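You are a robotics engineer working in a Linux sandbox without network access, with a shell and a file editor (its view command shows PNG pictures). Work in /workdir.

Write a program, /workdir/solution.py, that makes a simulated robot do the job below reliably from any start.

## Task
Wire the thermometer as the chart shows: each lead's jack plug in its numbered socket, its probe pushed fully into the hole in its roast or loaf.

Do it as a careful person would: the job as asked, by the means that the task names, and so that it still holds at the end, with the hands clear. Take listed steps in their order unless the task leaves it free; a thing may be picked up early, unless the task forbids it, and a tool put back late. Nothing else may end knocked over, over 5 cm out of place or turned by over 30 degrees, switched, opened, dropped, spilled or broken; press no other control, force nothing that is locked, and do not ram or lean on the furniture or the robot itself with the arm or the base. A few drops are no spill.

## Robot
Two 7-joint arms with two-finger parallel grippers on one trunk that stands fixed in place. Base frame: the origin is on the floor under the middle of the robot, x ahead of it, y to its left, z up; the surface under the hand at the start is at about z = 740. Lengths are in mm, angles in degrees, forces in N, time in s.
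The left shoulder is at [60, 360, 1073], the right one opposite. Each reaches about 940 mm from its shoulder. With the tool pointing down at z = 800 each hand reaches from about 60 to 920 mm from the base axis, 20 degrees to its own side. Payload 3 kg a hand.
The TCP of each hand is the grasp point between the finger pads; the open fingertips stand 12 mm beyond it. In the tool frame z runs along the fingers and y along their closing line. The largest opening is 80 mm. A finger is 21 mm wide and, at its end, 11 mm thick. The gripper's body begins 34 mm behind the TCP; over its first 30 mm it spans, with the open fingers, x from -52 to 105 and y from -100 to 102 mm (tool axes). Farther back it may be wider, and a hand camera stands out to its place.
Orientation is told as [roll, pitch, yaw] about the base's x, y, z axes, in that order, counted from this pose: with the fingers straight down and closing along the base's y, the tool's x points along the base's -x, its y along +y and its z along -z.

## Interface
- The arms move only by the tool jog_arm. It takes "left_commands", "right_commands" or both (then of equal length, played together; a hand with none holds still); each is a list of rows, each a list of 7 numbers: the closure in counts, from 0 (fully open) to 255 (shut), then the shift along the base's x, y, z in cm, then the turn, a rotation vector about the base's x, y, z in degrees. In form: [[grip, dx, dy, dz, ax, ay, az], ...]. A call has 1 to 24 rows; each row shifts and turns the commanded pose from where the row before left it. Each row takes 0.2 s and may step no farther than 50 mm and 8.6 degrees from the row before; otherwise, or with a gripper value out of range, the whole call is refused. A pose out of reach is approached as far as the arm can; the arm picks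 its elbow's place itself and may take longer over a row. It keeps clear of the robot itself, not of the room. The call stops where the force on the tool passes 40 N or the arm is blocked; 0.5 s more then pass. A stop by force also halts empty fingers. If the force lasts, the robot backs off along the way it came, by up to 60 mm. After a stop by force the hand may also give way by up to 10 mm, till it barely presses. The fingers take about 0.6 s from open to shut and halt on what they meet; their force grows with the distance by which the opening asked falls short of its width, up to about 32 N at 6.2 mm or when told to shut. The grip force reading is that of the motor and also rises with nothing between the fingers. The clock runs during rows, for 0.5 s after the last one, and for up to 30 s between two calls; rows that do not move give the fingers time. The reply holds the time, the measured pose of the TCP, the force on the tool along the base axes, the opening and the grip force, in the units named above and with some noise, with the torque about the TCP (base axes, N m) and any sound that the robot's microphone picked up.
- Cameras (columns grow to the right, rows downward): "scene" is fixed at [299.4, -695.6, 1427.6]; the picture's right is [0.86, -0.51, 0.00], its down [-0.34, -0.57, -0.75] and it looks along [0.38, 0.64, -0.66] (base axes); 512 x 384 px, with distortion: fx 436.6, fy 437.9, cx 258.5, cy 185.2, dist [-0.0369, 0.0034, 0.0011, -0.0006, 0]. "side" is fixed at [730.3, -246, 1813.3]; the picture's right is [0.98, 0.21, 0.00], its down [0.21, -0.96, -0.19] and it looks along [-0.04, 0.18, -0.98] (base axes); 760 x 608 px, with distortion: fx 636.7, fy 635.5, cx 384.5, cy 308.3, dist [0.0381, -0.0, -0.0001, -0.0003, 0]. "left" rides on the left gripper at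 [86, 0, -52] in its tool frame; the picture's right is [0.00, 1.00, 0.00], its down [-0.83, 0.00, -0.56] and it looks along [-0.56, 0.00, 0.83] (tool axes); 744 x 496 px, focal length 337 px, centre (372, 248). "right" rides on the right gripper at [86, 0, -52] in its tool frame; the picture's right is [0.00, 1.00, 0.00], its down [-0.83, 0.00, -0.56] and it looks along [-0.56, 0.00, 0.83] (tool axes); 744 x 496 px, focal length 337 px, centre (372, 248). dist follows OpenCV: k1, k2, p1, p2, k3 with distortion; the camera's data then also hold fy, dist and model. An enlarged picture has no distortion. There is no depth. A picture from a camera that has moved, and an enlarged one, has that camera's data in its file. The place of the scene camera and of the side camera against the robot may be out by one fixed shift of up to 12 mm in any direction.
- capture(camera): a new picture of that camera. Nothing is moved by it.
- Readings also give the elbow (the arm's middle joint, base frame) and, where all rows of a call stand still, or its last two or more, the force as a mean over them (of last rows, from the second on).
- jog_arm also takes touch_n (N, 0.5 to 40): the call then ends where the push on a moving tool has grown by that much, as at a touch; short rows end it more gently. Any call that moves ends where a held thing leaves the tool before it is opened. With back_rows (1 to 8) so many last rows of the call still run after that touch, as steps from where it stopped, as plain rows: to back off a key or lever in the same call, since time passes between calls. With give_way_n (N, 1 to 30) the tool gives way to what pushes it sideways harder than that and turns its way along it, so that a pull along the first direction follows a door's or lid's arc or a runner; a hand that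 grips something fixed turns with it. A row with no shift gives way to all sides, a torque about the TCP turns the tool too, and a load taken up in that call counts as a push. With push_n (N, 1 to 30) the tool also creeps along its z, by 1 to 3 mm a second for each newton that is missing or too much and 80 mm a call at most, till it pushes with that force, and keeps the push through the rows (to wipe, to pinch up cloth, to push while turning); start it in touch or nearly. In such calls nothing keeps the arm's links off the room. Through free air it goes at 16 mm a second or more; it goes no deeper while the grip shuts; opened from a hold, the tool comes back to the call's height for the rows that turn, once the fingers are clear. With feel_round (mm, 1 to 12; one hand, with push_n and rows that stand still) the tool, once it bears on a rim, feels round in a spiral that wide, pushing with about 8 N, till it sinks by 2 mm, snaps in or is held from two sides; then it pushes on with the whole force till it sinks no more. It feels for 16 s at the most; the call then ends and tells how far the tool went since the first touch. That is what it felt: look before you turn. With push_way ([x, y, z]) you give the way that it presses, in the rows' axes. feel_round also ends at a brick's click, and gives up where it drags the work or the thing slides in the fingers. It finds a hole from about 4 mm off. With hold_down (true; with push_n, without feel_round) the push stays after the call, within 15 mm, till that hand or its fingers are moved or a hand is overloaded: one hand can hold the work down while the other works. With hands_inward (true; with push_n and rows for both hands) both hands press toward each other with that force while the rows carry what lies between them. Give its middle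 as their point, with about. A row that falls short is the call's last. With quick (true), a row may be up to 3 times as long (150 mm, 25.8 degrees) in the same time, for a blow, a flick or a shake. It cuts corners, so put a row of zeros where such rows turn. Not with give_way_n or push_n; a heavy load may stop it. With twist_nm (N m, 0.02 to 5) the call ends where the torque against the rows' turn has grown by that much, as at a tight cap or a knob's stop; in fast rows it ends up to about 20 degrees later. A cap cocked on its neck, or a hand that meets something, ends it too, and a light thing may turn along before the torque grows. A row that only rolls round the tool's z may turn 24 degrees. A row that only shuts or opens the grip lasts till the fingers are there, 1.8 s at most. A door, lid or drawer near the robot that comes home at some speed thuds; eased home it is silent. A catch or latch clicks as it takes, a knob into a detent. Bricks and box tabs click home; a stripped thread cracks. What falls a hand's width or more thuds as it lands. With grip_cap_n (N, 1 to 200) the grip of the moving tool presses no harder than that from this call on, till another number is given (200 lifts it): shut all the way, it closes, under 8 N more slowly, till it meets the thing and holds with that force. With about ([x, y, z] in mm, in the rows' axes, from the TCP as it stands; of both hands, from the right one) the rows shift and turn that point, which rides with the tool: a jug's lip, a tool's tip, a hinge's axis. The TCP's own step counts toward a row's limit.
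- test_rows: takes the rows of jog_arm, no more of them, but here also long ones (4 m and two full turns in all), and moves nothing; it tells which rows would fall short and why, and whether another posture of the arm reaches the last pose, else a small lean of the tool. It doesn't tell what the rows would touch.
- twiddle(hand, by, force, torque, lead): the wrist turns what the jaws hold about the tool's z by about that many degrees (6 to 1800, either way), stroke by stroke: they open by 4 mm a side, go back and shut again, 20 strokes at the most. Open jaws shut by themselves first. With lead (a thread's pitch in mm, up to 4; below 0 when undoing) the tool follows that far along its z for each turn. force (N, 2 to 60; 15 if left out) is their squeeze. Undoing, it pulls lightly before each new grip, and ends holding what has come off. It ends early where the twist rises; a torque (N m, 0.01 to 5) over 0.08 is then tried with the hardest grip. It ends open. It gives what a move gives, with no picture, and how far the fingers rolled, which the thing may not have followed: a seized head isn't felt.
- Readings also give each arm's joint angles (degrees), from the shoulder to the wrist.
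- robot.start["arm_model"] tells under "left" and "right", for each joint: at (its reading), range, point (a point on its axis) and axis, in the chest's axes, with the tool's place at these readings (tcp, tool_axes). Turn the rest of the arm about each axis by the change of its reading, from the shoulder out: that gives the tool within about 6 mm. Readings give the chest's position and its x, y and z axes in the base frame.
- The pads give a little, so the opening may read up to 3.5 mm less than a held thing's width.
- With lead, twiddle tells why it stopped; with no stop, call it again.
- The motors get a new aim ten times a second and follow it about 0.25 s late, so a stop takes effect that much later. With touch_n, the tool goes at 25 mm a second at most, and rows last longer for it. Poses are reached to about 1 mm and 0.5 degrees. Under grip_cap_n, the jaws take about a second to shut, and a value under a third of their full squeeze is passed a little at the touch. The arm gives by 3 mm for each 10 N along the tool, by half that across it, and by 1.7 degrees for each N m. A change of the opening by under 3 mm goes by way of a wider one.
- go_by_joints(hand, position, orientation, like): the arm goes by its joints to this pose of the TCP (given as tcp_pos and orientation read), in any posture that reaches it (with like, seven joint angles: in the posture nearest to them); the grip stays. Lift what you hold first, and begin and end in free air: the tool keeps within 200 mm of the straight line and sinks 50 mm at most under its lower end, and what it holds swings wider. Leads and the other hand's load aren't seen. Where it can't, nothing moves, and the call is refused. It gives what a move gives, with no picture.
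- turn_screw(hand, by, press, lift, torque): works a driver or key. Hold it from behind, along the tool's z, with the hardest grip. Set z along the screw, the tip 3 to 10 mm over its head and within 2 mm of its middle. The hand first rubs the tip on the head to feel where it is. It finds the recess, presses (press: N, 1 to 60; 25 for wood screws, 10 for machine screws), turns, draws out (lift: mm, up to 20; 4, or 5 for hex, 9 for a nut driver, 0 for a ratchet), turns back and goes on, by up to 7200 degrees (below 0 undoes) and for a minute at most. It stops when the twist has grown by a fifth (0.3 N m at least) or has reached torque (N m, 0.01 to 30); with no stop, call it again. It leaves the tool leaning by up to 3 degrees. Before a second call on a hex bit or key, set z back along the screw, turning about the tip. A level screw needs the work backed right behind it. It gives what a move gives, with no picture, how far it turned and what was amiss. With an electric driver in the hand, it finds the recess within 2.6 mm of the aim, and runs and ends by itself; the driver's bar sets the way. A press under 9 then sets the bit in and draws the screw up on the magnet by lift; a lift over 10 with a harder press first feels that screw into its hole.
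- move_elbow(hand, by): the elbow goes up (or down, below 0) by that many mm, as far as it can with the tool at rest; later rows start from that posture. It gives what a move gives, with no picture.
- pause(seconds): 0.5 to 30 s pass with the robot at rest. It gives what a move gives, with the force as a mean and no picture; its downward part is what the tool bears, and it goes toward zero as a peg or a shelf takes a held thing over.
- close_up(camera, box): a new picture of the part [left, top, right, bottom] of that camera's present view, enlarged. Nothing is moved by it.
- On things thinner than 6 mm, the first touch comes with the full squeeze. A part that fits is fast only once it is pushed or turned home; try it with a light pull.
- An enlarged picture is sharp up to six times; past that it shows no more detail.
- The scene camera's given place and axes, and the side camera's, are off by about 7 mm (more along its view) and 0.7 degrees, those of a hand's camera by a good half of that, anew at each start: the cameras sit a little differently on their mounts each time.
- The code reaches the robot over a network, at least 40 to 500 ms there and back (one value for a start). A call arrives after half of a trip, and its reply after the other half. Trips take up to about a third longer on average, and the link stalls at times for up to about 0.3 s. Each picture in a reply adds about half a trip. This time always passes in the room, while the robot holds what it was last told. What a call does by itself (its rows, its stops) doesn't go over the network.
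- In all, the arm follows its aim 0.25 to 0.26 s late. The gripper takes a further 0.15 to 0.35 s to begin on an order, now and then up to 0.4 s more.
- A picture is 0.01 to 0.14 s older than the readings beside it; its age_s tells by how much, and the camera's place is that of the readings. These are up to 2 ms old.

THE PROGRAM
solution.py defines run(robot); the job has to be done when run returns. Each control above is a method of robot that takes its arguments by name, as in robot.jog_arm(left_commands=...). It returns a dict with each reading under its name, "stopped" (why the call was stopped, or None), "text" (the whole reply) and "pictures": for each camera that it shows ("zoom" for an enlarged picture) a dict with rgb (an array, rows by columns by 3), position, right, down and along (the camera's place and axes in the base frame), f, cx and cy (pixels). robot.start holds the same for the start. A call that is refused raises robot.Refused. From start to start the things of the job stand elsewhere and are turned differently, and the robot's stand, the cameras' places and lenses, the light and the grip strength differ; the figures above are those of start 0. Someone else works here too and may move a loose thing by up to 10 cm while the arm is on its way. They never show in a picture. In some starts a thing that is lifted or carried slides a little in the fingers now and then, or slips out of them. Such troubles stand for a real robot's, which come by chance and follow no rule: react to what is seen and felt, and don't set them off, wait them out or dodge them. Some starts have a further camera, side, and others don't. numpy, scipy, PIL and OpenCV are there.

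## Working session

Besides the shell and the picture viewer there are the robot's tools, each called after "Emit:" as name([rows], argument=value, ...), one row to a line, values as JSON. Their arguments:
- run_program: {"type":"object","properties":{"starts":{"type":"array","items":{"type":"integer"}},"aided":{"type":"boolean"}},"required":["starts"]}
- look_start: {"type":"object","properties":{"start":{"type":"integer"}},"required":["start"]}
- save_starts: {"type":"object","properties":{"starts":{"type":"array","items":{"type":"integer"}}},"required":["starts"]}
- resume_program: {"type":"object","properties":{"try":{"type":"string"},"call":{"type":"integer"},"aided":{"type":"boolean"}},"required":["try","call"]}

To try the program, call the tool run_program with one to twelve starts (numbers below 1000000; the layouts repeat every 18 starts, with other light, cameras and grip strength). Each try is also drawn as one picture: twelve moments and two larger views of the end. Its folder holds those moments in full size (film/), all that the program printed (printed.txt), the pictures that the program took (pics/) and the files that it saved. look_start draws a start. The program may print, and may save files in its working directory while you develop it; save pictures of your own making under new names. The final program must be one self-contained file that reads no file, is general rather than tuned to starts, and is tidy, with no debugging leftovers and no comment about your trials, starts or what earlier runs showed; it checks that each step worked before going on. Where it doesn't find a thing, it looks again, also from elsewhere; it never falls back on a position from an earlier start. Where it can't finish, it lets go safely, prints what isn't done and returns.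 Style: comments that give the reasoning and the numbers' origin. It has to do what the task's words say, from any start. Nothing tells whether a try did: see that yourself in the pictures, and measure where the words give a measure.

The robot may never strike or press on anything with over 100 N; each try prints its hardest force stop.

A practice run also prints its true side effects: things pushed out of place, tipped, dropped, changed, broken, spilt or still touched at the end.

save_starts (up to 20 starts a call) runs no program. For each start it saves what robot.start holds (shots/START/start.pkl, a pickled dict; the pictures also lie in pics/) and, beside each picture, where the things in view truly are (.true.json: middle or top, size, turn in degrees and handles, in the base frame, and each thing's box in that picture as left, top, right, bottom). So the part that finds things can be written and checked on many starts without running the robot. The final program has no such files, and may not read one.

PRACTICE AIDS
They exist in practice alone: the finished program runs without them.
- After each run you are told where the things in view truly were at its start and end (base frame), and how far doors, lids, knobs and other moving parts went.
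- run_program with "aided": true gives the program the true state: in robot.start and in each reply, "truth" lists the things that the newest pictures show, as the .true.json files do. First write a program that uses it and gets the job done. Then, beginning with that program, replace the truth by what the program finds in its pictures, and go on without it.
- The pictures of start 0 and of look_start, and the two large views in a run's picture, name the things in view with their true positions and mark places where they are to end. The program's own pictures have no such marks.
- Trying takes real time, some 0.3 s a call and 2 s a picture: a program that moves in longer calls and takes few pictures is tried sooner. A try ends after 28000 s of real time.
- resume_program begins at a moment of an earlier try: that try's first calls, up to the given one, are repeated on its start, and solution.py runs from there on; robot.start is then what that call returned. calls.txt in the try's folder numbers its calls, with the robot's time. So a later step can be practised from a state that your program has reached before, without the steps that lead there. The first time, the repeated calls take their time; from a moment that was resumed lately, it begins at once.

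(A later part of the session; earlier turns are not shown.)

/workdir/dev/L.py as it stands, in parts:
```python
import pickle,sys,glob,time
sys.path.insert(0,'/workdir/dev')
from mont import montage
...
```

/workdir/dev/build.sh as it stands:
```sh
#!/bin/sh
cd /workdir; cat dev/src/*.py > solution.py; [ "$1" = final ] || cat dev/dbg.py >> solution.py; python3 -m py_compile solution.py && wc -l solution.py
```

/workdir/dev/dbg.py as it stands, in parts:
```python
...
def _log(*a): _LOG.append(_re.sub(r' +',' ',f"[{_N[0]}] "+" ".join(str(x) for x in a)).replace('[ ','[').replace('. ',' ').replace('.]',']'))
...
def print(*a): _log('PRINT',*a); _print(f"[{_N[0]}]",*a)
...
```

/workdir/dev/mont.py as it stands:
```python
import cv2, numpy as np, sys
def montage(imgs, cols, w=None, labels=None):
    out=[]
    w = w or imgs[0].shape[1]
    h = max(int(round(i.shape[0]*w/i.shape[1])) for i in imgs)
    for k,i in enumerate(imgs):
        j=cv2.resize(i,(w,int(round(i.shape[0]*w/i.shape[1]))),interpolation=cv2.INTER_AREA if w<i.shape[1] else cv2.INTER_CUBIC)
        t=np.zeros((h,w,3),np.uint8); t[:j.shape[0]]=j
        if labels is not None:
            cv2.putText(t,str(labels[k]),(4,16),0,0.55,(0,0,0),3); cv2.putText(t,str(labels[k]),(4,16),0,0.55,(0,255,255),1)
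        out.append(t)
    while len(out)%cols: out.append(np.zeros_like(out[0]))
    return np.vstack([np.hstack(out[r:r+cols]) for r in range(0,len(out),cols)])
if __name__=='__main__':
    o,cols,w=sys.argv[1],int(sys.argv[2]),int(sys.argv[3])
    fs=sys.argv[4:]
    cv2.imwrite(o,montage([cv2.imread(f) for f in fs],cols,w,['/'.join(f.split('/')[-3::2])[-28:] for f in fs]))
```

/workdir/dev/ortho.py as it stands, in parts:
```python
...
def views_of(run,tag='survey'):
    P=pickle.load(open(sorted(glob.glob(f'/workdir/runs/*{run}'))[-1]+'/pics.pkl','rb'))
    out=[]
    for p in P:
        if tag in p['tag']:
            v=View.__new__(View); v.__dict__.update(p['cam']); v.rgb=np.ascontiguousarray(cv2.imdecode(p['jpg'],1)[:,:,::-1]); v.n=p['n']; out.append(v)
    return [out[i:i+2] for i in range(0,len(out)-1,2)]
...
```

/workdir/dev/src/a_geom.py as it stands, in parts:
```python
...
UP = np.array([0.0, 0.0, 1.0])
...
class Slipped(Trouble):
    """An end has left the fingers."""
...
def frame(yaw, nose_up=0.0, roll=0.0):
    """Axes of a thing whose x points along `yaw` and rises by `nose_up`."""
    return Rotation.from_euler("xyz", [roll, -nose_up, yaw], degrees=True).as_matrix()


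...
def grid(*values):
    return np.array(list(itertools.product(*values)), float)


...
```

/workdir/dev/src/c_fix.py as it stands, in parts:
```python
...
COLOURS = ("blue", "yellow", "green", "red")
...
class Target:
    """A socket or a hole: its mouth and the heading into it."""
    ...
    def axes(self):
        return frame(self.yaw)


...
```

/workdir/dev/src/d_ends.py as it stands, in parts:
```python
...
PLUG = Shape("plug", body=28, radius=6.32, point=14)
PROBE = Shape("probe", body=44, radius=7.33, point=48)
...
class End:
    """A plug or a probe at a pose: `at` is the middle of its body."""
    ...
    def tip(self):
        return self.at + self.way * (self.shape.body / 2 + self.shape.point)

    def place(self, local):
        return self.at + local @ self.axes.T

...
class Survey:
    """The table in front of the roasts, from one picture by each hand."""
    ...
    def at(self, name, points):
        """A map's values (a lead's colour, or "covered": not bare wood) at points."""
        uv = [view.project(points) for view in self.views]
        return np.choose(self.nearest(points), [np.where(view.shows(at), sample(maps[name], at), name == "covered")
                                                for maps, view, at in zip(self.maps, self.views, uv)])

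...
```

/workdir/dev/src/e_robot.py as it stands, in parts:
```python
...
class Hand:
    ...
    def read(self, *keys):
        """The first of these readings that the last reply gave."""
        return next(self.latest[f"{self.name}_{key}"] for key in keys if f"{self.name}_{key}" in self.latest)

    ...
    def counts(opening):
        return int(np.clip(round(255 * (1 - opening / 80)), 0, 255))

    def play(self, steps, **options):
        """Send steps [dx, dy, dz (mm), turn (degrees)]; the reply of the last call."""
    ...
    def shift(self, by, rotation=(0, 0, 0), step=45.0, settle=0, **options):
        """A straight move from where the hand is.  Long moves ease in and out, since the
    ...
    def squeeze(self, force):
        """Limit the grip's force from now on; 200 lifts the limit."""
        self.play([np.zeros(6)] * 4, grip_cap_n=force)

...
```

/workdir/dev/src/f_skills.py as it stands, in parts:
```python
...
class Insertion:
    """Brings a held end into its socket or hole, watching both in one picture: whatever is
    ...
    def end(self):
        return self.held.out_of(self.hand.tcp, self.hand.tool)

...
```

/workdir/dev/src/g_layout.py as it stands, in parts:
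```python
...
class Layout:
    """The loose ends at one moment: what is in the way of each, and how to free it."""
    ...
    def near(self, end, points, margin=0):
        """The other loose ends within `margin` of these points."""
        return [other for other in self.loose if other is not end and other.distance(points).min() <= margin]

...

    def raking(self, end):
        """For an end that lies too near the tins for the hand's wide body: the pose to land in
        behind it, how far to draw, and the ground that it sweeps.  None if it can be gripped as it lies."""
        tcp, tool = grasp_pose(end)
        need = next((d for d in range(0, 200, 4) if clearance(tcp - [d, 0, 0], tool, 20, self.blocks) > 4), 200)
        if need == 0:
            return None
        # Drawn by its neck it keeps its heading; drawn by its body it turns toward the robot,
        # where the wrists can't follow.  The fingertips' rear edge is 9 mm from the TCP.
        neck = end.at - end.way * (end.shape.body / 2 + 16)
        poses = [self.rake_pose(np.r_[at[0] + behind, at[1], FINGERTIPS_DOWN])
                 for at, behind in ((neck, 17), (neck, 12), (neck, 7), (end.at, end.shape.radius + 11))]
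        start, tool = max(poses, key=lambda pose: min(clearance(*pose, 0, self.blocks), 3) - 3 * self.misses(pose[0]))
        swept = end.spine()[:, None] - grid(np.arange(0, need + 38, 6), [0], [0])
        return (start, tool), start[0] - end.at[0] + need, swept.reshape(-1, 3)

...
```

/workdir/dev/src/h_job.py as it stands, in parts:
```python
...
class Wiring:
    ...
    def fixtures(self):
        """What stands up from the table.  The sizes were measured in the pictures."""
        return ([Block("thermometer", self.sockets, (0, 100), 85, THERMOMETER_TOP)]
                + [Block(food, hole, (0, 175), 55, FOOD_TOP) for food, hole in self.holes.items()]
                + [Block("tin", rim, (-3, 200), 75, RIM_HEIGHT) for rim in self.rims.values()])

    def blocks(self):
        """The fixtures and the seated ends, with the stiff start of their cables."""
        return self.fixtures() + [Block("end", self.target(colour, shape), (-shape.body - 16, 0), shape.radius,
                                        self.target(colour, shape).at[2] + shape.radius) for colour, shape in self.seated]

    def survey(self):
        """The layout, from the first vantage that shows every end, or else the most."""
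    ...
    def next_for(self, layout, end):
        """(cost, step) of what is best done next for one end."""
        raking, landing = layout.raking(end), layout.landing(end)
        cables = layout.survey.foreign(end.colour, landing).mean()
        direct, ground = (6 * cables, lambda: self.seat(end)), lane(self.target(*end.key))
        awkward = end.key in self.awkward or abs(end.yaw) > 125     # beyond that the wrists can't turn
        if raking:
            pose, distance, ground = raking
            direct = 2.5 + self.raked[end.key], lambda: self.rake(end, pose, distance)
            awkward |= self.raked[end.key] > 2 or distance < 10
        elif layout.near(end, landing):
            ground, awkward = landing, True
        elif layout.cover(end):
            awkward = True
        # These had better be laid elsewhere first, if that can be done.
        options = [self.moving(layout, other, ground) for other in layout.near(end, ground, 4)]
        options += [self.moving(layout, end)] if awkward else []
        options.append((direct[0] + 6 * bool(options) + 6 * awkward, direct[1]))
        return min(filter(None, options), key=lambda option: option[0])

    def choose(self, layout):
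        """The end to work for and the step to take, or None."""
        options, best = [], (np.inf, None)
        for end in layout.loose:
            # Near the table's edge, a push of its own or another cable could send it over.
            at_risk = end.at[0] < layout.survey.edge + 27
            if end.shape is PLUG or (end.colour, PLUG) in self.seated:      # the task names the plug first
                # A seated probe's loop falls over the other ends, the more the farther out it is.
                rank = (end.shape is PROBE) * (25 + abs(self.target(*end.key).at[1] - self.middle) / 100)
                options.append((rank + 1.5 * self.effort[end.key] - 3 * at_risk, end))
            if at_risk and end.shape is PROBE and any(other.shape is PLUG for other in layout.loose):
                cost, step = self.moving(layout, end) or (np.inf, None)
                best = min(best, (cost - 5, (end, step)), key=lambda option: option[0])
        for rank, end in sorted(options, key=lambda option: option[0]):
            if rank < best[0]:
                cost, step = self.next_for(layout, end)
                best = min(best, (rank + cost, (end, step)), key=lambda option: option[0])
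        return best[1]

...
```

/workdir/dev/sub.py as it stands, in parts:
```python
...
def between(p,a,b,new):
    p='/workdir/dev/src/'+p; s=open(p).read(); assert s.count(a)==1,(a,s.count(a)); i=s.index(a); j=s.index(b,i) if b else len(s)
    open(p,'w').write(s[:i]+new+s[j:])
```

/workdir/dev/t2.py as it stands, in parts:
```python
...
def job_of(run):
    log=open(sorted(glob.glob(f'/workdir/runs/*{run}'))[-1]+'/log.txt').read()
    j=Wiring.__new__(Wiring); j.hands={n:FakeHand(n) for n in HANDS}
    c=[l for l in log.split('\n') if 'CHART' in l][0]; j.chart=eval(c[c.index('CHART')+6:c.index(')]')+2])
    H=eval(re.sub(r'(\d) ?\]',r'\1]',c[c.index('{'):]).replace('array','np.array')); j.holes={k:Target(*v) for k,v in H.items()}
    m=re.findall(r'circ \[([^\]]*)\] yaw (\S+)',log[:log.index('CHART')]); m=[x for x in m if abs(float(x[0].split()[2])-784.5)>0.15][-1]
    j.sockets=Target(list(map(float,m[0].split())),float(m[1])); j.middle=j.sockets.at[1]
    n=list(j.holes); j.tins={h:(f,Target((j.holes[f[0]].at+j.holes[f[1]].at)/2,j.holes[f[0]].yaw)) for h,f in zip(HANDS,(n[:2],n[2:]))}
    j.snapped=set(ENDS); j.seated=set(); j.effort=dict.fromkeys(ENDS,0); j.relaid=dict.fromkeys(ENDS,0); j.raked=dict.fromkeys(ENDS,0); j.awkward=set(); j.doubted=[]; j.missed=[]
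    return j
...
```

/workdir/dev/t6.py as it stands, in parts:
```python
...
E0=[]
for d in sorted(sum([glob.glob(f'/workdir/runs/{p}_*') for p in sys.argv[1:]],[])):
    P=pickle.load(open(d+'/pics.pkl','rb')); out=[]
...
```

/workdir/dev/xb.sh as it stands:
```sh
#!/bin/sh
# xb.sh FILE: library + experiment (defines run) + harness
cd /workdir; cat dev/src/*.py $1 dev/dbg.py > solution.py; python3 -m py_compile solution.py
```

```bash
cd /workdir && python3 - <<'E'
import sys
sys.path.insert(0,'/workdir/dev'); from sub import *
sub('g_layout.py',('''    def raking(self, end):''','''    def riders(self, end):
        """The other loose ends that lie on its cable.  Lifting that would sweep them along,
        even over the table's edge."""
        def rides(other):
            half, aside = other.shape.body / 2, other.shape.radius + 3
            left, middle, right = (self.survey.at(end.colour, other.place(grid(along, [y], [0]))).max() for along, y in (
                (np.arange(-half - 20, half + 20), aside), (np.arange(-half, half), 0), (np.arange(-half - 20, half + 20), -aside)))
            return min(left, right) > 0.5 > middle

        return [other for other in self.loose if other.colour != end.colour and rides(other)]

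    def raking(self, end):'''))
s=open('dev/t2.py').read()
a=s.index("    n=list(j.holes); j.tins"); b=s.index("\n",a)
s=s[:a]+"    j.rims={n:Target(h.at-h.axes[:,0]*20,h.yaw) for n,h in j.holes.items()}; j.unseen=set()"+s[b:]
open('dev/t2.py','w').write(s)
E
cat dev/L.py | head; cat > dev/t7.py <<'E'
from t2 import *
from multiprocessing import Pool
def one(run):
    V=views_of(run); j=job_of(run); out=[]
    L=[l for l in open(f'/workdir/runs/{run}/log.txt').read().split('\n') if 'LOOSE' in l or ' STEP ' in l]
    for i,l in enumerate(L):
        if 'LOOSE' not in l: continue
        n=int(l[1:l.index(']')]); vs=[v for v in V if v[1].n<=n]
        if not vs: continue
        k=len(vs)-1; vs=vs[-1]
        loose=[]
        for c,s,x,y,yaw in re.findall(r'(\w+) (p\w+) \[ *(\S+) +(\S+?) *\] (\S+) c',l):
            sh=PLUG if s=='plug' else PROBE; loose.append(End(c,sh,[float(x),float(y),sh.lying],frame(float(yaw))))
        if len(loose)<2: continue
        lay=Layout(Survey(vs,j.fixtures(),[]),loose,j.blocks(),[])
        step=L[i+1][:30] if i+1<len(L) else ''
        for c in COLOURS:
            e=[e for e in loose if e.colour==c]
            if e and lay.riders(e[0]): out.append(f"{run} #{k} {c} cable: "+', '.join(f'{o} {o.at[:2]} d={min(np.linalg.norm(o.at-x.at) for x in e):.0f}' for o in lay.riders(e[0]))+' | '+step+(' <<<' if 'seat '+c in step else ''))
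    return out
runs=[r.split('/')[-1] for p in sys.argv[1:] for r in sorted(glob.glob(f'/workdir/runs/{p}_*'))]
with Pool(4) as P:
    for o in P.imap(one,runs):
        for l in o: print(l)
E
dev/build.sh; cd dev && time python3 t7.py 029 031 042
```

```text
import pickle,sys,glob,time
sys.path.insert(0,'/workdir/dev')
from mont import montage
exec(''.join(open(f).read() for f in sorted(glob.glob('/workdir/dev/src/*.py'))))
np.set_printoptions(precision=2,suppress=True,linewidth=170)
def load21(s):
    L,T=pickle.load(open(f'/workdir/runs/021_start{s}/log.pkl','rb'))
    M={h:calibrate(L['cal '+h][1],80)[0] for h in HANDS}
    return {k:View(p,M[h]) for k,(h,p) in L.items()},T
S21=(0,1,3,4,5,6,7,8)
1971 solution.py
029_start36 #2 red cable: yellow plug [ 570. -217.] d=128 | [124] STEP seat yellow plug [5
029_start38 #7 red cable: green plug [ 620. -138.] d=248 | [255] STEP seat green plug [62
029_start44 #2 yellow cable: red plug [540. 131.] d=162 | [114] STEP seat red plug [540 
029_start47 #5 red cable: blue probe [ 614. -173.] d=176 | [230] STEP rake green plug [71
029_start47 #6 red cable: blue probe [ 613. -175.] d=175 | [242] STEP seat green plug [64
029_start47 #7 red cable: blue probe [ 609. -183.] d=166 | [294] STEP seat yellow probe [
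029_start47 #8 red cable: blue probe [ 610. -183.] d=167 | [341] STEP seat red probe [554 <<<
029_start52 #0 yellow cable: blue probe [ 551. -150.] d=83 | [16] STEP seat yellow plug [53 <<<
029_start52 #6 blue cable: red plug [634. 145.] d=234 | [181] STEP move red plug cost 
029_start53 #2 yellow cable: red plug [540. 191.] d=108 | [116] STEP move blue probe cos
029_start53 #3 yellow cable: red plug [541. 190.] d=109 | [136] STEP rake green plug [73
029_start53 #4 yellow cable: red plug [541. 189.] d=109 | [148] STEP seat green plug [67
029_start53 #5 yellow cable: red plug [542. 190.] d=109 | [197] STEP move red plug cost 
029_start53 #6 red cable: blue probe [ 599. -217.] d=139 | [218] STEP seat red plug [589. <<<
029_start53 #7 red cable: blue probe [ 597. -216.] d=138 | [266] STEP seat yellow probe [
029_start53 #8 red cable: blue probe [ 598. -216.] d=138 | [311] STEP seat red probe [662 <<<
031_start19 #5 blue cable: green plug [ 656. -185.] d=147 | [157] STEP rake green plug [67
031_start19 #6 blue cable: green plug [ 650. -185.] d=148 | [169] STEP seat green plug [65
031_start37 #11 blue cable: green plug [ 638. -171.] d=165 | [262] STEP move green plug cos
031_start66 #5 blue cable: green probe [659.  83.] d=165 | [211] STEP move yellow probe c
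031_start66 #6 blue cable: green probe [660.  85.] d=164 | [229] STEP rake blue plug [674
031_start66 #7 blue cable: green probe [660.  84.] d=165 | [241] STEP seat blue plug [644 <<<
031_start66 #8 yellow cable: green probe [630.  56.] d=261 | [299] STEP seat blue probe [62
031_start66 #9 yellow cable: green probe [627.  54.] d=263 | [343] STEP seat red probe [591
042_start80 #2 yellow cable: red plug [540. 132.] d=163 | [127] STEP seat red plug [539.
042_start84 #5 blue cable: green probe [665.  86.] d=162 | [226] STEP move yellow probe c
042_start84 #6 blue cable: green probe [665.  88.] d=161 | [247] STEP rake blue plug [673
042_start84 #7 blue cable: green probe [664.  88.] d=161 | [260] STEP seat blue plug [637 <<<
042_start84 #8 yellow cable: green probe [639.  39.] d=289 | [315] STEP seat yellow probe [ <<<
042_start88 #0 yellow cable: blue probe [ 550. -151.] d=83 | [16] STEP seat yellow plug [53 <<<
042_start88 #27 yellow cable: green probe [700. 263.] d=128 | [404] STEP rake green probe [7
042_start89 #2 yellow cable: red plug [539. 192.] d=109 | [123] STEP move blue probe cos
042_start89 #3 yellow cable: red plug [538. 191.] d=110 | [142] STEP rake green plug [74
042_start89 #4 yellow cable: red plug [539. 192.] d=108 | [155] STEP seat green plug [67
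042_start89 #5 yellow cable: red plug [538. 191.] d=109 | [216] STEP move red plug cost 
042_start89 #6 red cable: blue probe [ 602. -218.] d=134 | [238] STEP seat red plug [599. <<<
042_start89 #7 red cable: blue probe [ 602. -217.] d=135 | [294] STEP seat yellow probe [
042_start89 #8 red cable: blue probe [ 602. -217.] d=135 | [337] STEP seat red probe [661 <<<
real	0m48.554s
user	1m21.630s
sys	0m9.977s
```

```bash
cd /workdir && python3 - <<'E'
import sys
sys.path.insert(0,'/workdir/dev'); from sub import *
between('g_layout.py','    def riders(self, end):','    def raking(self, end):','''    def riders(self, end):
        """The other loose ends that lie on its cable, which then shows on both their sides but
        not on top.  Lifting the cable would sweep them along, even over the table's edge."""
        def shows(other, beyond, left):
            half = other.shape.body / 2 + beyond
            return self.survey.at(end.colour, other.place(grid(np.arange(-half, half), [left], [0]))).max() > 0.5

        return [other for other in self.loose if other.colour != end.colour and not shows(other, 0, 0)
                and all(shows(other, 20, side * (other.shape.radius + 3)) for side in (1, -1))]

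''')
sub('h_job.py',('''for other in layout.near(end, ground, 4)]''','''for other in layout.near(end, ground, 4) + layout.riders(end)]'''))
E
sed -n '/def riders/,/def raking/p' dev/src/g_layout.py; dev/build.sh; sed -i 's/txt.append(f.rake {e} {d:.0f}.),P(\[s,s-\[d,0,0\]\]/txt.append(f"rake {e} {d:.0f}"),P([s[0],s[0]-[d,0,0]]/' dev/t2.py; cd dev; python3 t2.py 042_start88 0 042_start89 6,8 042_start84 7 
```

```text
    def riders(self, end):
        """The other loose ends that lie on its cable, which then shows on both their sides but
        not on top.  Lifting the cable would sweep them along, even over the table's edge."""
        def shows(other, beyond, left):
            half = other.shape.body / 2 + beyond
            return self.survey.at(end.colour, other.place(grid(np.arange(-half, half), [left], [0]))).max() > 0.5

        return [other for other in self.loose if other.colour != end.colour and not shows(other, 0, 0)
                and all(shows(other, 20, side * (other.shape.radius + 3)) for side in (1, -1))]

    def raking(self, end):
1970 solution.py
8#0 0+8 for blue plug: rake blue plug 33 5.7 1.6
9#6 3+5 for red plug: move blue probe cost 0.0 r 7.33 2.7 0.7
9#8 5+3 for blue probe: move blue probe cost 0.0 r 7.33 1.6 1.2
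4#7 3+5 for blue plug: move green probe cost 1.8 r 7.33 2.9 0.7
```

View /workdir/view/a.png

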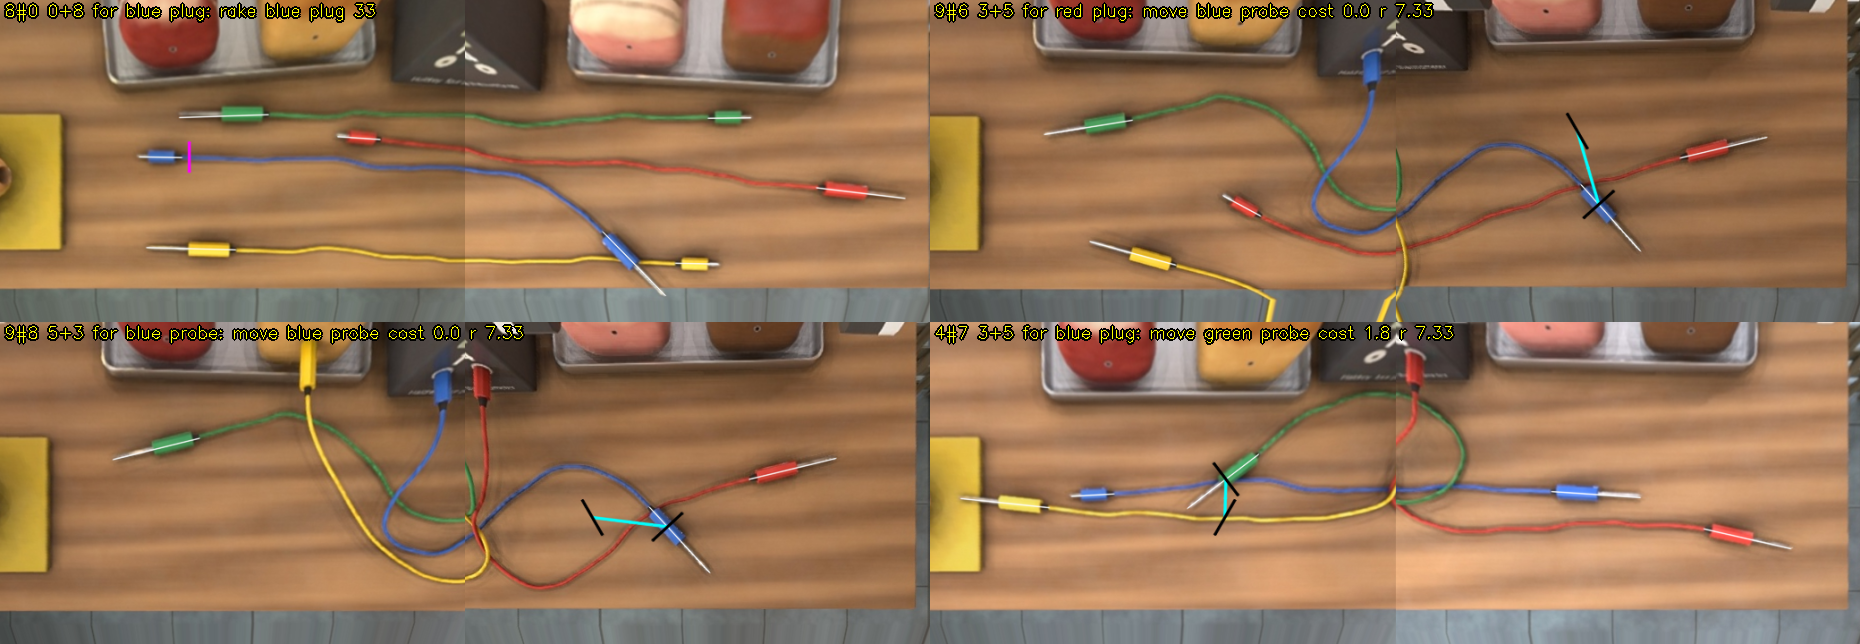

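```bash
cd /workdir && python3 - <<'E'
import sys
sys.path.insert(0,'/workdir/dev'); from sub import *
sub('h_job.py',('''at_risk = end.at[0] < layout.survey.edge + 27''','''at_risk = min(end.at[0] - 27, end.tip[0] - 10) < layout.survey.edge'''))
E
dev/build.sh; cd dev; python3 t2.py 042_start88 0 029_start52 0; cat > x9.py <<'E'

# forced slips in the mouth and forced cants
_ph=Insertion.push_home; _cnt=[0]
def _push_home(s):
    _cnt[0]+=1
    if _cnt[0] in (1,4,7,10) :
        s.hand.squeeze(2); s.hand.play([np.zeros(6)]*2); s.hand.grip=s.hand.counts(17); s.hand.play([np.zeros(6)]*4); s.hand.shift(-s.way*3+UP*2,settle=2)
        _log('INJECT slip'); raise Slipped('test')
    return _ph(s)
Insertion.push_home=_push_home
E
cd ..; dev/xb.sh dev/x9.py
```

```text
1970 solution.py
8#0 0+8 for blue probe: move blue probe cost 0.7 r 7.33 5.3 0.6
2#0 0+8 for blue probe: move blue probe cost 0.8 r 7.33 5.0 0.6
```

```bash
cd /workdir && sed -i 's/s.hand.shift(-s.way\*3+UP\*2,settle=2)/s.hand.shift(-s.hand.tool[:,2]*5+UP*9,settle=2); s.hand.open_to(0)/' dev/x9.py && dev/xb.sh dev/x9.py && cat dev/x9.py
```

```text
# forced slips in the mouth and forced cants
_ph=Insertion.push_home; _cnt=[0]
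def _push_home(s):
    _cnt[0]+=1
    if _cnt[0] in (1,4,7,10) :
        s.hand.squeeze(2); s.hand.play([np.zeros(6)]*2); s.hand.grip=s.hand.counts(17); s.hand.play([np.zeros(6)]*4); s.hand.shift(-s.hand.tool[:,2]*5+UP*9,settle=2); s.hand.open_to(0)
        _log('INJECT slip'); raise Slipped('test')
    return _ph(s)
Insertion.push_home=_push_home
```

Emit:
run_program(starts=[88,52,89,84], aided=true)

```text
start 88: the program ran to its end; ended at 2130 s after 1168 calls; force stops 0; side effects: none; picture: runs/043_start88/film.png
truly, at the start (base frame, mm): blue probe lead middle [639.0, 97.0, 742.0]; blue jack plug middle [656.0, 366.0, 746.0], turned -180.0 degrees; blue probe middle [537.0, -166.0, 751.0], turned 4.0 degrees; yellow probe lead middle [544.0, 35.0, 742.0]; yellow jack plug middle [536.0, -236.0, 746.0], turned 171.0 degrees; yellow probe middle [554.0, 331.0, 747.0], turned -2.0 degrees; green probe lead middle [701.0, -2.0, 742.0]; green jack plug middle [700.0, -273.0, 746.0], turned -179.0 degrees; green probe middle [703.0, 294.0, 747.0], turned -1.0 degrees; red probe lead middle [648.0, -125.0, 742.0]; red jack plug middle [678.0, 144.0, 746.0], turned 176.0 degrees; red probe middle [616.0, -419.0, 747.0], turned -7.0 degrees; pork roast middle [836.0, -176.0, 782.0], turned -93.0 degrees; meat loaf middle [830.0, -316.0, 780.0], turned -93.0 degrees; roasting tin middle [834.0, -246.0, 749.0], turned -93.0 degrees; grey thermometer middle [783.0, 20.0, 804.0], turned -94.0 degrees
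truly, at the end (base frame, mm): blue probe lead middle [539.0, -18.0, 747.0]; blue jack plug middle [720.0, 82.0, 787.0], turned 39.0 degrees; blue probe middle [616.0, -208.0, 748.0], turned -114.0 degrees; yellow probe lead middle [597.0, 161.0, 753.0]; yellow jack plug middle [718.0, 43.0, 788.0], turned -131.0 degrees; yellow probe middle [616.0, 437.0, 749.0], turned -11.0 degrees; green probe lead middle [663.0, 125.0, 762.0]; green jack plug middle [721.0, 5.0, 788.0], turned 86.0 degrees; green probe middle [750.0, 343.0, 785.0], turned -84.0 degrees; red probe lead middle [651.0, -135.0, 757.0]; red jack plug middle [719.0, -32.0, 788.0], turned 86.0 degrees; red probe middle [744.0, -311.0, 785.0], turned -93.0 degrees; beef roast middle [833.0, 351.0, 786.0], turned -85.0 degrees; meat loaf middle [831.0, -316.0, 780.0], turned -93.0 degrees; pork roast middle [836.0, -176.0, 782.0], turned -93.0 degrees; bread loaf middle [851.0, 213.0, 794.0], turned -85.0 degrees
[75] yellow plug: it slipped out of the fingers
[96] yellow plug: it is not where it was seen
[313] blue plug: it slipped out of the fingers
[345] yellow plug: the hand met something on its way down
[376] yellow plug: the hand met something on its way down
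[407] yellow plug: the hand met something on its way down
[439] yellow plug: the hand met something on its way down
[479] yellow plug: no hand reaches both it and its place
[517] yellow plug: no hand reaches both it and its place
[555] yellow plug: no hand reaches both it and its place
[593] yellow plug: no hand reaches both it and its place
[631] yellow plug: no hand reaches both it and its place
[719] yellow plug: the hand met something on its way down
[756] yellow plug: no hand reaches both it and its place
[815] yellow plug: no hand reaches both it and its place
[882] yellow plug: it caught on something while it was carried
[912] yellow plug: it is not where it was seen
[949] yellow plug: no hand reaches both it and its place
[1110] yellow plug: no hand reaches both it and its place
[1144] yellow plug: no hand reaches both it and its place
[1166] CAP
[1168] Not done: the blue plug
[1168] Not done: the blue probe
[1168] Not done: the yellow plug
[1168] Not done: the yellow probe
16:m-br 35:s-yl 92:s-yl 113:r-bl 126:r-gl 139:s-gl 194:r-rl 207:r-rl 220:s-rl 270:s-bl 340:m-yl 372:m-yl 403:m-yl 435:m-yl 467:s-yl 505:s-yl 543:s-yl 581:s-yl 619:s-yl 657:s-rr 714:m-yl 744:s-yl 780:r-gr 803:s-yl 839:m-yr 868:m-gr 907:s-yl 937:s-yl 973:m-gr 1004:s-gr 1098:s-yl 1132:s-yl

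start 52: the program ran to its end; ended at 1675 s after 951 calls; force stops 1, the hardest at 40 N; side effects: none; picture: runs/043_start52/film.png
truly, at the start (base frame, mm): blue probe lead middle [639.0, 97.0, 742.0]; blue jack plug middle [656.0, 366.0, 746.0], turned -180.0 degrees; blue probe middle [537.0, -166.0, 751.0], turned 4.0 degrees; yellow probe lead middle [544.0, 35.0, 742.0]; yellow jack plug middle [536.0, -236.0, 746.0], turned 171.0 degrees; yellow probe middle [554.0, 331.0, 747.0], turned -2.0 degrees; green probe lead middle [701.0, -2.0, 742.0]; green jack plug middle [700.0, -273.0, 746.0], turned -179.0 degrees; green probe middle [703.0, 294.0, 747.0], turned -1.0 degrees; red probe lead middle [648.0, -125.0, 742.0]; red jack plug middle [678.0, 145.0, 746.0], turned 176.0 degrees; red probe middle [616.0, -419.0, 747.0], turned -7.0 degrees; meat loaf middle [831.0, -316.0, 780.0], turned -93.0 degrees; pork roast middle [836.0, -176.0, 782.0], turned -93.0 degrees; roasting tin middle [835.0, -246.0, 749.0], turned -93.0 degrees; grey thermometer middle [783.0, 21.0, 804.0], turned -94.0 degrees
truly, at the end (base frame, mm): blue probe lead middle [549.0, 10.0, 748.0]; blue jack plug middle [719.0, 81.0, 786.0], turned -9.0 degrees; blue probe middle [628.0, -189.0, 748.0], turned -125.0 degrees; yellow probe lead middle [586.0, 162.0, 751.0]; yellow jack plug middle [717.0, 41.0, 787.0], turned 155.0 degrees; yellow probe middle [607.0, 436.0, 749.0], turned -12.0 degrees; green probe lead middle [674.0, 124.0, 767.0]; green jack plug middle [722.0, 5.0, 788.0], turned 91.0 degrees; green probe middle [750.0, 346.0, 785.0], turned -85.0 degrees; red probe lead middle [647.0, -137.0, 758.0]; red jack plug middle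 [721.0, -33.0, 788.0], turned 86.0 degrees; red probe middle [744.0, -311.0, 785.0], turned -93.0 degrees; beef roast middle [831.0, 352.0, 786.0], turned -85.0 degrees; meat loaf middle [831.0, -316.0, 780.0], turned -93.0 degrees; pork roast middle [836.0, -176.0, 782.0], turned -93.0 degrees; bread loaf middle [850.0, 213.0, 794.0], turned -85.0 degrees
[73] yellow plug: it slipped out of the fingers
[95] yellow plug: it is not where it was seen
[314] blue plug: it slipped out of the fingers
[334] blue plug: the hand met something on its way down
[367] yellow plug: the hand met something on its way down
[387] blue plug: the hand met something on its way down
[420] yellow plug: the hand met something on its way down
[451] yellow plug: the hand met something on its way down
[473] yellow plug: the hand met something on its way down
[506] yellow plug: the hand met something on its way down
[526] blue plug: the hand met something on its way down
[548] yellow plug: the hand met something on its way down
[577] yellow plug: no hand reaches both it and its place
[606] blue plug: the hand met something on its way down
[638] yellow plug: it is not where it was seen
[668] blue plug: the hand met something on its way down
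[723] blue plug: it is not where it was seen
[925] yellow plug: the hand met something on its way down
[951] Not done: the blue plug
[951] Not done: the blue probe
[951] Not done: the yellow plug
[951] Not done: the yellow probe
16:m-br 36:s-yl 90:s-yl 112:r-bl 125:r-gl 138:s-gl 189:r-rl 202:r-rl 215:s-rl 274:s-bl 331:r-bl 362:m-yl 384:r-bl 415:m-yl 447:m-yl 469:m-yl 501:m-yl 523:r-bl 544:s-yl 565:s-yl 603:r-bl 634:s-yl 665:r-bl 696:r-gr 719:s-bl 750:m-yr 781:s-gr 839:m-br 868:s-rr 922:r-yl

start 89: the program ran to its end; ended at 2056 s after 1024 calls; force stops 0; side effects: none; picture: runs/043_start89/film.png
truly, at the start (base frame, mm): blue probe lead middle [649.0, 70.0, 742.0]; blue jack plug middle [655.0, 341.0, 746.0], turned 180.0 degrees; blue probe middle [663.0, -225.0, 747.0], turned 8.0 degrees; yellow probe lead middle [550.0, 20.0, 743.0]; yellow jack plug middle [544.0, -251.0, 746.0], turned 180.0 degrees; yellow probe middle [544.0, 316.0, 747.0], turned -1.0 degrees; green probe lead middle [710.0, 69.0, 742.0]; green jack plug middle [725.0, -202.0, 746.0], turned -175.0 degrees; green probe middle [695.0, 364.0, 747.0], turned 2.0 degrees; red probe lead middle [600.0, -70.0, 742.0]; red jack plug middle [539.0, 194.0, 746.0], turned -167.0 degrees; red probe middle [666.0, -359.0, 747.0], turned 12.0 degrees; bread loaf middle [867.0, 193.0, 794.0], turned -92.0 degrees; grey thermometer middle [797.0, 13.0, 804.0], turned -90.0 degrees; beef roast middle [864.0, 334.0, 786.0], turned -92.0 degrees; roasting tin middle [867.0, 263.0, 749.0], turned -92.0 degrees
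truly, at the end (base frame, mm): blue probe lead middle [648.0, -5.0, 761.0]; blue jack plug middle [734.0, 70.0, 788.0], turned -77.0 degrees; blue probe middle [788.0, -173.0, 785.0], turned -88.0 degrees; yellow probe lead middle [637.0, 77.0, 757.0]; yellow jack plug middle [735.0, 32.0, 788.0], turned -85.0 degrees; yellow probe middle [787.0, 197.0, 785.0], turned 88.0 degrees; green probe lead middle [664.0, 157.0, 757.0]; green jack plug middle [736.0, -6.0, 788.0], turned 96.0 degrees; green probe middle [781.0, 334.0, 785.0], turned 89.0 degrees; red probe lead middle [661.0, -129.0, 758.0]; red jack plug middle [735.0, -44.0, 788.0], turned -83.0 degrees; red probe middle [791.0, -313.0, 785.0], turned -88.0 degrees; beef roast middle [864.0, 333.0, 786.0], turned -91.0 degrees; meat loaf middle [878.0, -310.0, 780.0], turned -88.0 degrees; bread loaf middle [876.0, 194.0, 794.0], turned -92.0 degrees; pork roast middle [873.0, -170.0, 782.0], turned -88.0 degrees
[321] yellow probe: it slipped out of the fingers
[336] Going by the last sight, since the food on the left was not found
[403] Going by the last sight, since the food on the left was not found
[461] yellow probe: it is not where it was seen
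[476] yellow probe: it is not where it was seen
[489] Going by the last sight, since the food on the left was not found
[498] yellow probe: it is not where it was seen
[511] Going by the last sight, since the food on the left was not found
[520] green probe: the hand met something on its way down
[533] Going by the last sight, since the food on the left was not found
[569] yellow probe: its place is not where it was seen
[610] yellow probe: its place is not where it was seen
[636] green probe: it caught on something while it was carried
[677] yellow probe: its place is not where it was seen
[718] yellow probe: its place is not where it was seen
[799] green probe: it slipped out of the fingers
[875] green probe: it is not where it was seen
[888] Going by the last sight, since the food on the left was not found
[896] green probe: it is not where it was seen
[924] green probe: it is not where it was seen
[937] Going by the last sight, since the food on the left was not found
[1024] All four leads are wired.
16:s-bl 87:s-rl 139:s-yl 199:m-br 218:r-gl 231:s-gl 287:s-yr 340:s-br 407:s-rr 456:s-yr 472:s-yr 493:s-yr 515:m-yr 537:s-yr 581:s-yr 622:m-yr 647:s-yr 689:s-yr 730:m-yr 752:r-gr 765:s-gr 810:s-yr 870:s-gr 892:s-gr 919:s-gr 951:m-gr 976:s-gr

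start 84: the program ran to its end; ended at 2251 s after 1146 calls; force stops 0; side effects: none; picture: runs/043_start84/film.png
truly, at the start (base frame, mm): blue probe lead middle [648.0, -19.0, 742.0]; blue jack plug middle [658.0, 251.0, 746.0], turned 180.0 degrees; blue probe middle [638.0, -315.0, 747.0], turned -3.0 degrees; yellow probe lead middle [543.0, -126.0, 742.0]; yellow jack plug middle [548.0, -397.0, 746.0], turned -177.0 degrees; yellow probe middle [538.0, 170.0, 747.0], turned 0.0 degrees; green probe lead middle [682.0, -189.0, 742.0]; green jack plug middle [695.0, -460.0, 746.0], turned -176.0 degrees; green probe middle [670.0, 107.0, 747.0], turned 2.0 degrees; red probe lead middle [598.0, -159.0, 742.0]; red jack plug middle [601.0, 112.0, 746.0], turned -179.0 degrees; red probe middle [595.0, -455.0, 747.0], turned -1.0 degrees; beef roast middle [839.0, 227.0, 786.0], turned -90.0 degrees; bread loaf middle [847.0, 87.0, 794.0], turned -90.0 degrees; small trussed chicken middle [628.0, 474.0, 785.0], turned -90.0 degrees; roasting tin middle [844.0, 157.0, 749.0], turned -90.0 degrees
truly, at the end (base frame, mm): blue probe lead middle [665.0, -100.0, 762.0]; blue jack plug middle [751.0, -33.0, 788.0], turned 94.0 degrees; blue probe middle [791.0, -274.0, 785.0], turned -91.0 degrees; yellow probe lead middle [608.0, -9.0, 759.0]; yellow jack plug middle [752.0, -71.0, 788.0], turned 90.0 degrees; yellow probe middle [761.0, 86.0, 785.0], turned -76.0 degrees; green probe lead middle [703.0, 78.0, 769.0]; green jack plug middle [752.0, -109.0, 788.0], turned -91.0 degrees; green probe middle [720.0, 226.0, 782.0], turned 97.0 degrees; red probe lead middle [662.0, -238.0, 755.0]; red jack plug middle [751.0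, -147.0, 788.0], turned 87.0 degrees; red probe middle [787.0, -414.0, 785.0], turned 89.0 degrees; beef roast middle [839.0, 227.0, 786.0], turned -90.0 degrees; bread loaf middle [851.0, 87.0, 794.0], turned -90.0 degrees; meat loaf middle [875.0, -416.0, 780.0], turned -91.0 degrees; roasting tin middle [844.0, 157.0, 749.0], turned -90.0 degrees
[70] yellow plug: it slipped out of the fingers
[214] green plug: it slipped out of the fingers
[246] yellow plug: the hand met something on its way down
[493] yellow plug: it is not where it was seen
[515] yellow plug: the hand met something on its way down
[536] yellow plug: the hand met something on its way down
[558] yellow plug: the hand met something on its way down
[589] yellow plug: it caught on something while it was carried
[615] yellow plug: a finger landed on something
[637] yellow plug: the hand met something on its way down
[664] yellow plug: no hand reaches both it and its place
[690] yellow plug: no hand reaches both it and its place
[851] yellow plug: it caught on something while it was carried
[931] green probe: it slipped out of the fingers
[951] green probe: it is not where it was seen
[983] yellow plug: it is no longer in the fingers
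[1146] Not done: the green probe
22:s-yl 88:m-yr 107:s-rl 159:r-gl 172:s-gl 241:m-yl 273:m-yr 304:m-gr 325:r-bl 344:s-bl 401:r-gl 414:r-gl 427:s-gl 488:s-yl 510:m-yl 532:m-yl 554:m-yl 576:m-gr 607:m-gr 633:m-yl 654:s-yl 680:s-yl 706:s-br 768:s-rr 817:m-gr 839:m-gr 864:m-gr 886:s-gr 947:s-gr 974:s-yl 1007:s-yl 1073:s-yr
```

```bash
cd /workdir; for r in 88 52 89 84; do grep -A4 INJECT runs/043_start$r/log.txt | grep -v "circ" | cut -c1-170 | grep "fit\|PRINT\|regrip" | sed "s/^/$r /"; done; python3 dev/show.py 043_start88 '70-72,308-310'; cat dev/show.py
```

```text
88 [72] regrip>open_to r 2 g 194 [0 0 0] -> [702.3 45.9 812.3] [0 -25 -4] F [-0 0.2 0.1] w 19.2 T [718 44 788] 90
88 [73] fit yellow plug [709.1 46.4 796.5] yaw -5.5 up -8.3 q 0.11 tool [-0.6 1.4 16.3] lean 33.2 err [-6.2 1.5 8 ] 90
88 [310] regrip>open_to l 2 g 194 [0 0 0] -> [706.3 84 809.3] [0 -25 -4] F [0.1 0.2 0 ] w 18.9 T [720 82 787] 92
88 [311] fit blue plug [710.2 82.8 791.5] yaw -5.0 up 6.8 q 0.25 tool [4.4 -1.3 17.5] lean 18.1 err [-6.8 -0.1 4.9] 92
52 [70] regrip>open_to r 2 g 194 [0 0 0] -> [700.1 44.6 810.1] [0 -24 -3] F [0.2 -0.1 -0 ] w 18.9 T [716 44 787] 93
52 [71] fit yellow plug [704.8 43.9 793.7] yaw -2.2 up 0.5 q 0.08 tool [1.2 -1 16.4] lean 24.0 err [-8.2 -0.5 6.7] 93
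52 [311] regrip>open_to l 2 g 194 [0 0 0] -> [706.4 82.1 811.1] [0 -24 -4] F [0.1 0.1 -0.3] w 19.2 T [719 81 787] 93
52 [312] fit blue plug [707.2 80.8 795.6] yaw -5.2 up -0.4 q 0.07 tool [4.7 1 14.4] lean 24.3 err [-8.7 -1.3 8.6] 93
89 [60] regrip>open_to l 2 g 194 [0 0 0] -> [715 70.2 810 ] [0 -27 0] F [0.1 -0.1 0 ] w 19.2 T [729 70 788] 91
89 [61] fit blue plug [726.3 70 787.3] yaw 0.1 up 1.2 q 0.79 tool [-0.5 0.7 26.4] lean 26.2 err [0.3 0 -0.6] 91
89 [62] regrip l 9 g 194 [5.2 0.8 -12.3] touch=4 -> [720.5 71.6 798.3] [0 -27 0] F [-0.2 0.2 -0.1] w 19.2 T [729 70 788] 91
89 [63] regrip>open_to l 2 g 255 [0 0 0] grip_=200 -> [719.4 70.8 798.5] [0 -27 0] F [0 -1.5 0 ] w 10.8 T [729 70 788] 91
89 [177] regrip>open_to r 2 g 194 [0 0 0] -> [714.6 27.9 809.9] [11 -24 -4] F [-0.1 -0 -0.2] w 19.0 T [729 32 788] 90
89 [178] fit yellow plug [726 32.1 788.2] yaw 0.8 up -0.4 q 0.96 tool [-1.5 -0.8 25.2] lean 25.0 err [0 0.1 0.2] 90
89 [179] regrip r 9 g 194 [4 1.5 -12.6] touch=4 -> [718.4 30.2 802.4] [11 -24 -4] F [-0.8 0.2 0.1] w 19.0 row 6 changed by as much as was asked; the comma T [729 32 788] 90
89 [180] regrip>open_to r 2 g 255 [0 0 0] grip_=200 -> [718.4 30.4 802.5] [11 -24 -4] F [-0.3 0.2 -0.2] w 10.9 T [729 32 788] 89
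89 [318] regrip>open_to l 2 g 188 [0 0 0] -> [709.6 200.4 805 ] [-11 -16 1] F [0.2 -0.1 -0.1] w 21.1 T [744 197 783] 93
89 [319] fit yellow probe [726.5 198.3 783 ] yaw -1.6 up 2.4 q 0.42 tool [-10.4 0.8 25.4] lean 13.7 err [2.5 0.8 0.8] 93
89 [796] regrip>open_to l 2 g 188 [0 0 0] -> [715.3 337.5 807.4] [0 -16 -2] F [0 -0.3 -0 ] w 20.9 T [750 337 783] 92
89 [797] fit green probe [722.2 340.9 792.8] yaw 0.9 up 5.9 q 0.07 tool [-1.9 2 14.9] lean 9.5 err [-7.8 4.3 11.9] 92
84 [60] regrip>open_to r 2 g 194 [0 0 0] -> [729.2 -72.6 809 ] [0 -23 0] F [0.1 0.2 0 ] w 19.2 T [742 -71 786] 95
84 [61] fit yellow plug [732.9 -71 787.7] yaw 0.9 up 0.9 q 0.58 tool [3.4 0.3 22.8] lean 22.0 err [-6.1 0.2 1.8] 95
84 [62] regrip r 9 g 194 [-2.8 0.3 -12.1] touch=4 -> [724.7 -70.6 799 ] [0 -23 0] F [-0.2 0.2 -0.1] w 19.2 T [742 -71 786] 95
84 [63] regrip>open_to r 2 g 255 [0 0 0] grip_=200 -> [724.7 -70.5 799.1] [0 -23 0] F [-0.3 -0 0 ] w 10.4 T [742 -71 786] 95
84 [211] regrip>open_to r 2 g 194 [0 0 0] -> [729.6 -104.9 812.2] [-11 -24 5] F [-0 0 -0.1] w 19.1 T [745 -109 788] 90
84 [212] fit green plug [736.4 -107.8 796.1] yaw -1.1 up 2.3 q 0.11 tool [-0.7 -0.5 17.7] lean 22.4 err [-5.6 1 8.2] 90
84 [736] regrip>open_to r 2 g 188 [0 0 0] -> [728.5 -278.5 809.3] [21 -10 -5] F [0 0.1 0.1] w 20.9 T [760 -274 784] 91
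84 [737] fit blue probe [740.8 -272.5 783.4] yaw -1.0 up 1.4 q 0.75 tool [-6.3 -3.6 29.3] lean 9.6 err [0.7 1.2 -0.1] 91
84 [738] regrip r 10 g 188 [2.5 1.5 -15 ] touch=4 -> [731.7 -276.5 794 ] [21 -10 -5] F [-0.1 0.2 -0 ] w 20.9 T [760 -274 784] 91
84 [739] regrip>open_to r 2 g 255 [0 0 0] grip_=200 -> [731.7 -276.1 794 ] [21 -10 -5] F [0.1 0.5 0.2] w 12.7 T [760 -274 784] 91
84 [928] regrip>open_to l 2 g 188 [0 0 0] -> [689.9 228.1 810 ] [0 -8 -1] F [0 -0.1 -0 ] w 21.0 T [720 226 782] 94
84 [929] fit green probe [694.9 226.2 795.4] yaw 0.8 up 3.2 q 0.16 tool [-4.2 -1.2 14.5] lean 4.8 err [-5.1 0.5 14.5] 94
"""show.py RUN 'calls' [cols] [width]: pictures taken at these call numbers (a-b ranges) with overlays"""
import pickle,sys,cv2,glob,numpy as np
sys.path.insert(0,'/workdir/dev')
from mont import montage
ims=[];lab=[]
args=sys.argv[1:]; cols=3; w=620
if args[-1].startswith('c'): cols=int(args.pop()[1:]); w=min(744,1860//cols)
for run,sel in zip(args[::2],args[1::2]):
    P=pickle.load(open(sorted(glob.glob(f'/workdir/runs/*{run}'))[-1]+'/pics.pkl','rb'))
    if sel.startswith('@'): pick=[p for p in P if sel[1:] in p['tag']]
    else:
        R=[tuple(map(int,(s.split('-')*2)[:2])) for s in sel.split(',')]; pick=[p for p in P if any(a<=p['n']<=b for a,b in R)]
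    for p in pick:
        im=cv2.imdecode(p['jpg'],1)
        for l in p['lines']: cv2.polylines(im,[(np.array(l)*16).astype(np.int32)],True,(255,255,0),1,cv2.LINE_AA,4)
        ims.append(im); lab.append(f"{run} {p['n']} {p['tag'][-40:]}")
cv2.imwrite('/workdir/view/a.png',montage(ims[:30],cols,w,lab)); print(len(ims))Traceback (most recent call last):
  File "/workdir/dev/show.py", line 17, in <module>
    cv2.imwrite('/workdir/view/a.png',montage(ims[:30],cols,w,lab)); print(len(ims))
                                      ~~~~~~~^^^^^^^^^^^^^^^^^^^^^
  File "/workdir/dev/mont.py", line 5, in montage
    h = max(int(round(i.shape[0]*w/i.shape[1])) for i in imgs)
ValueError: max() iterable argument is empty
```

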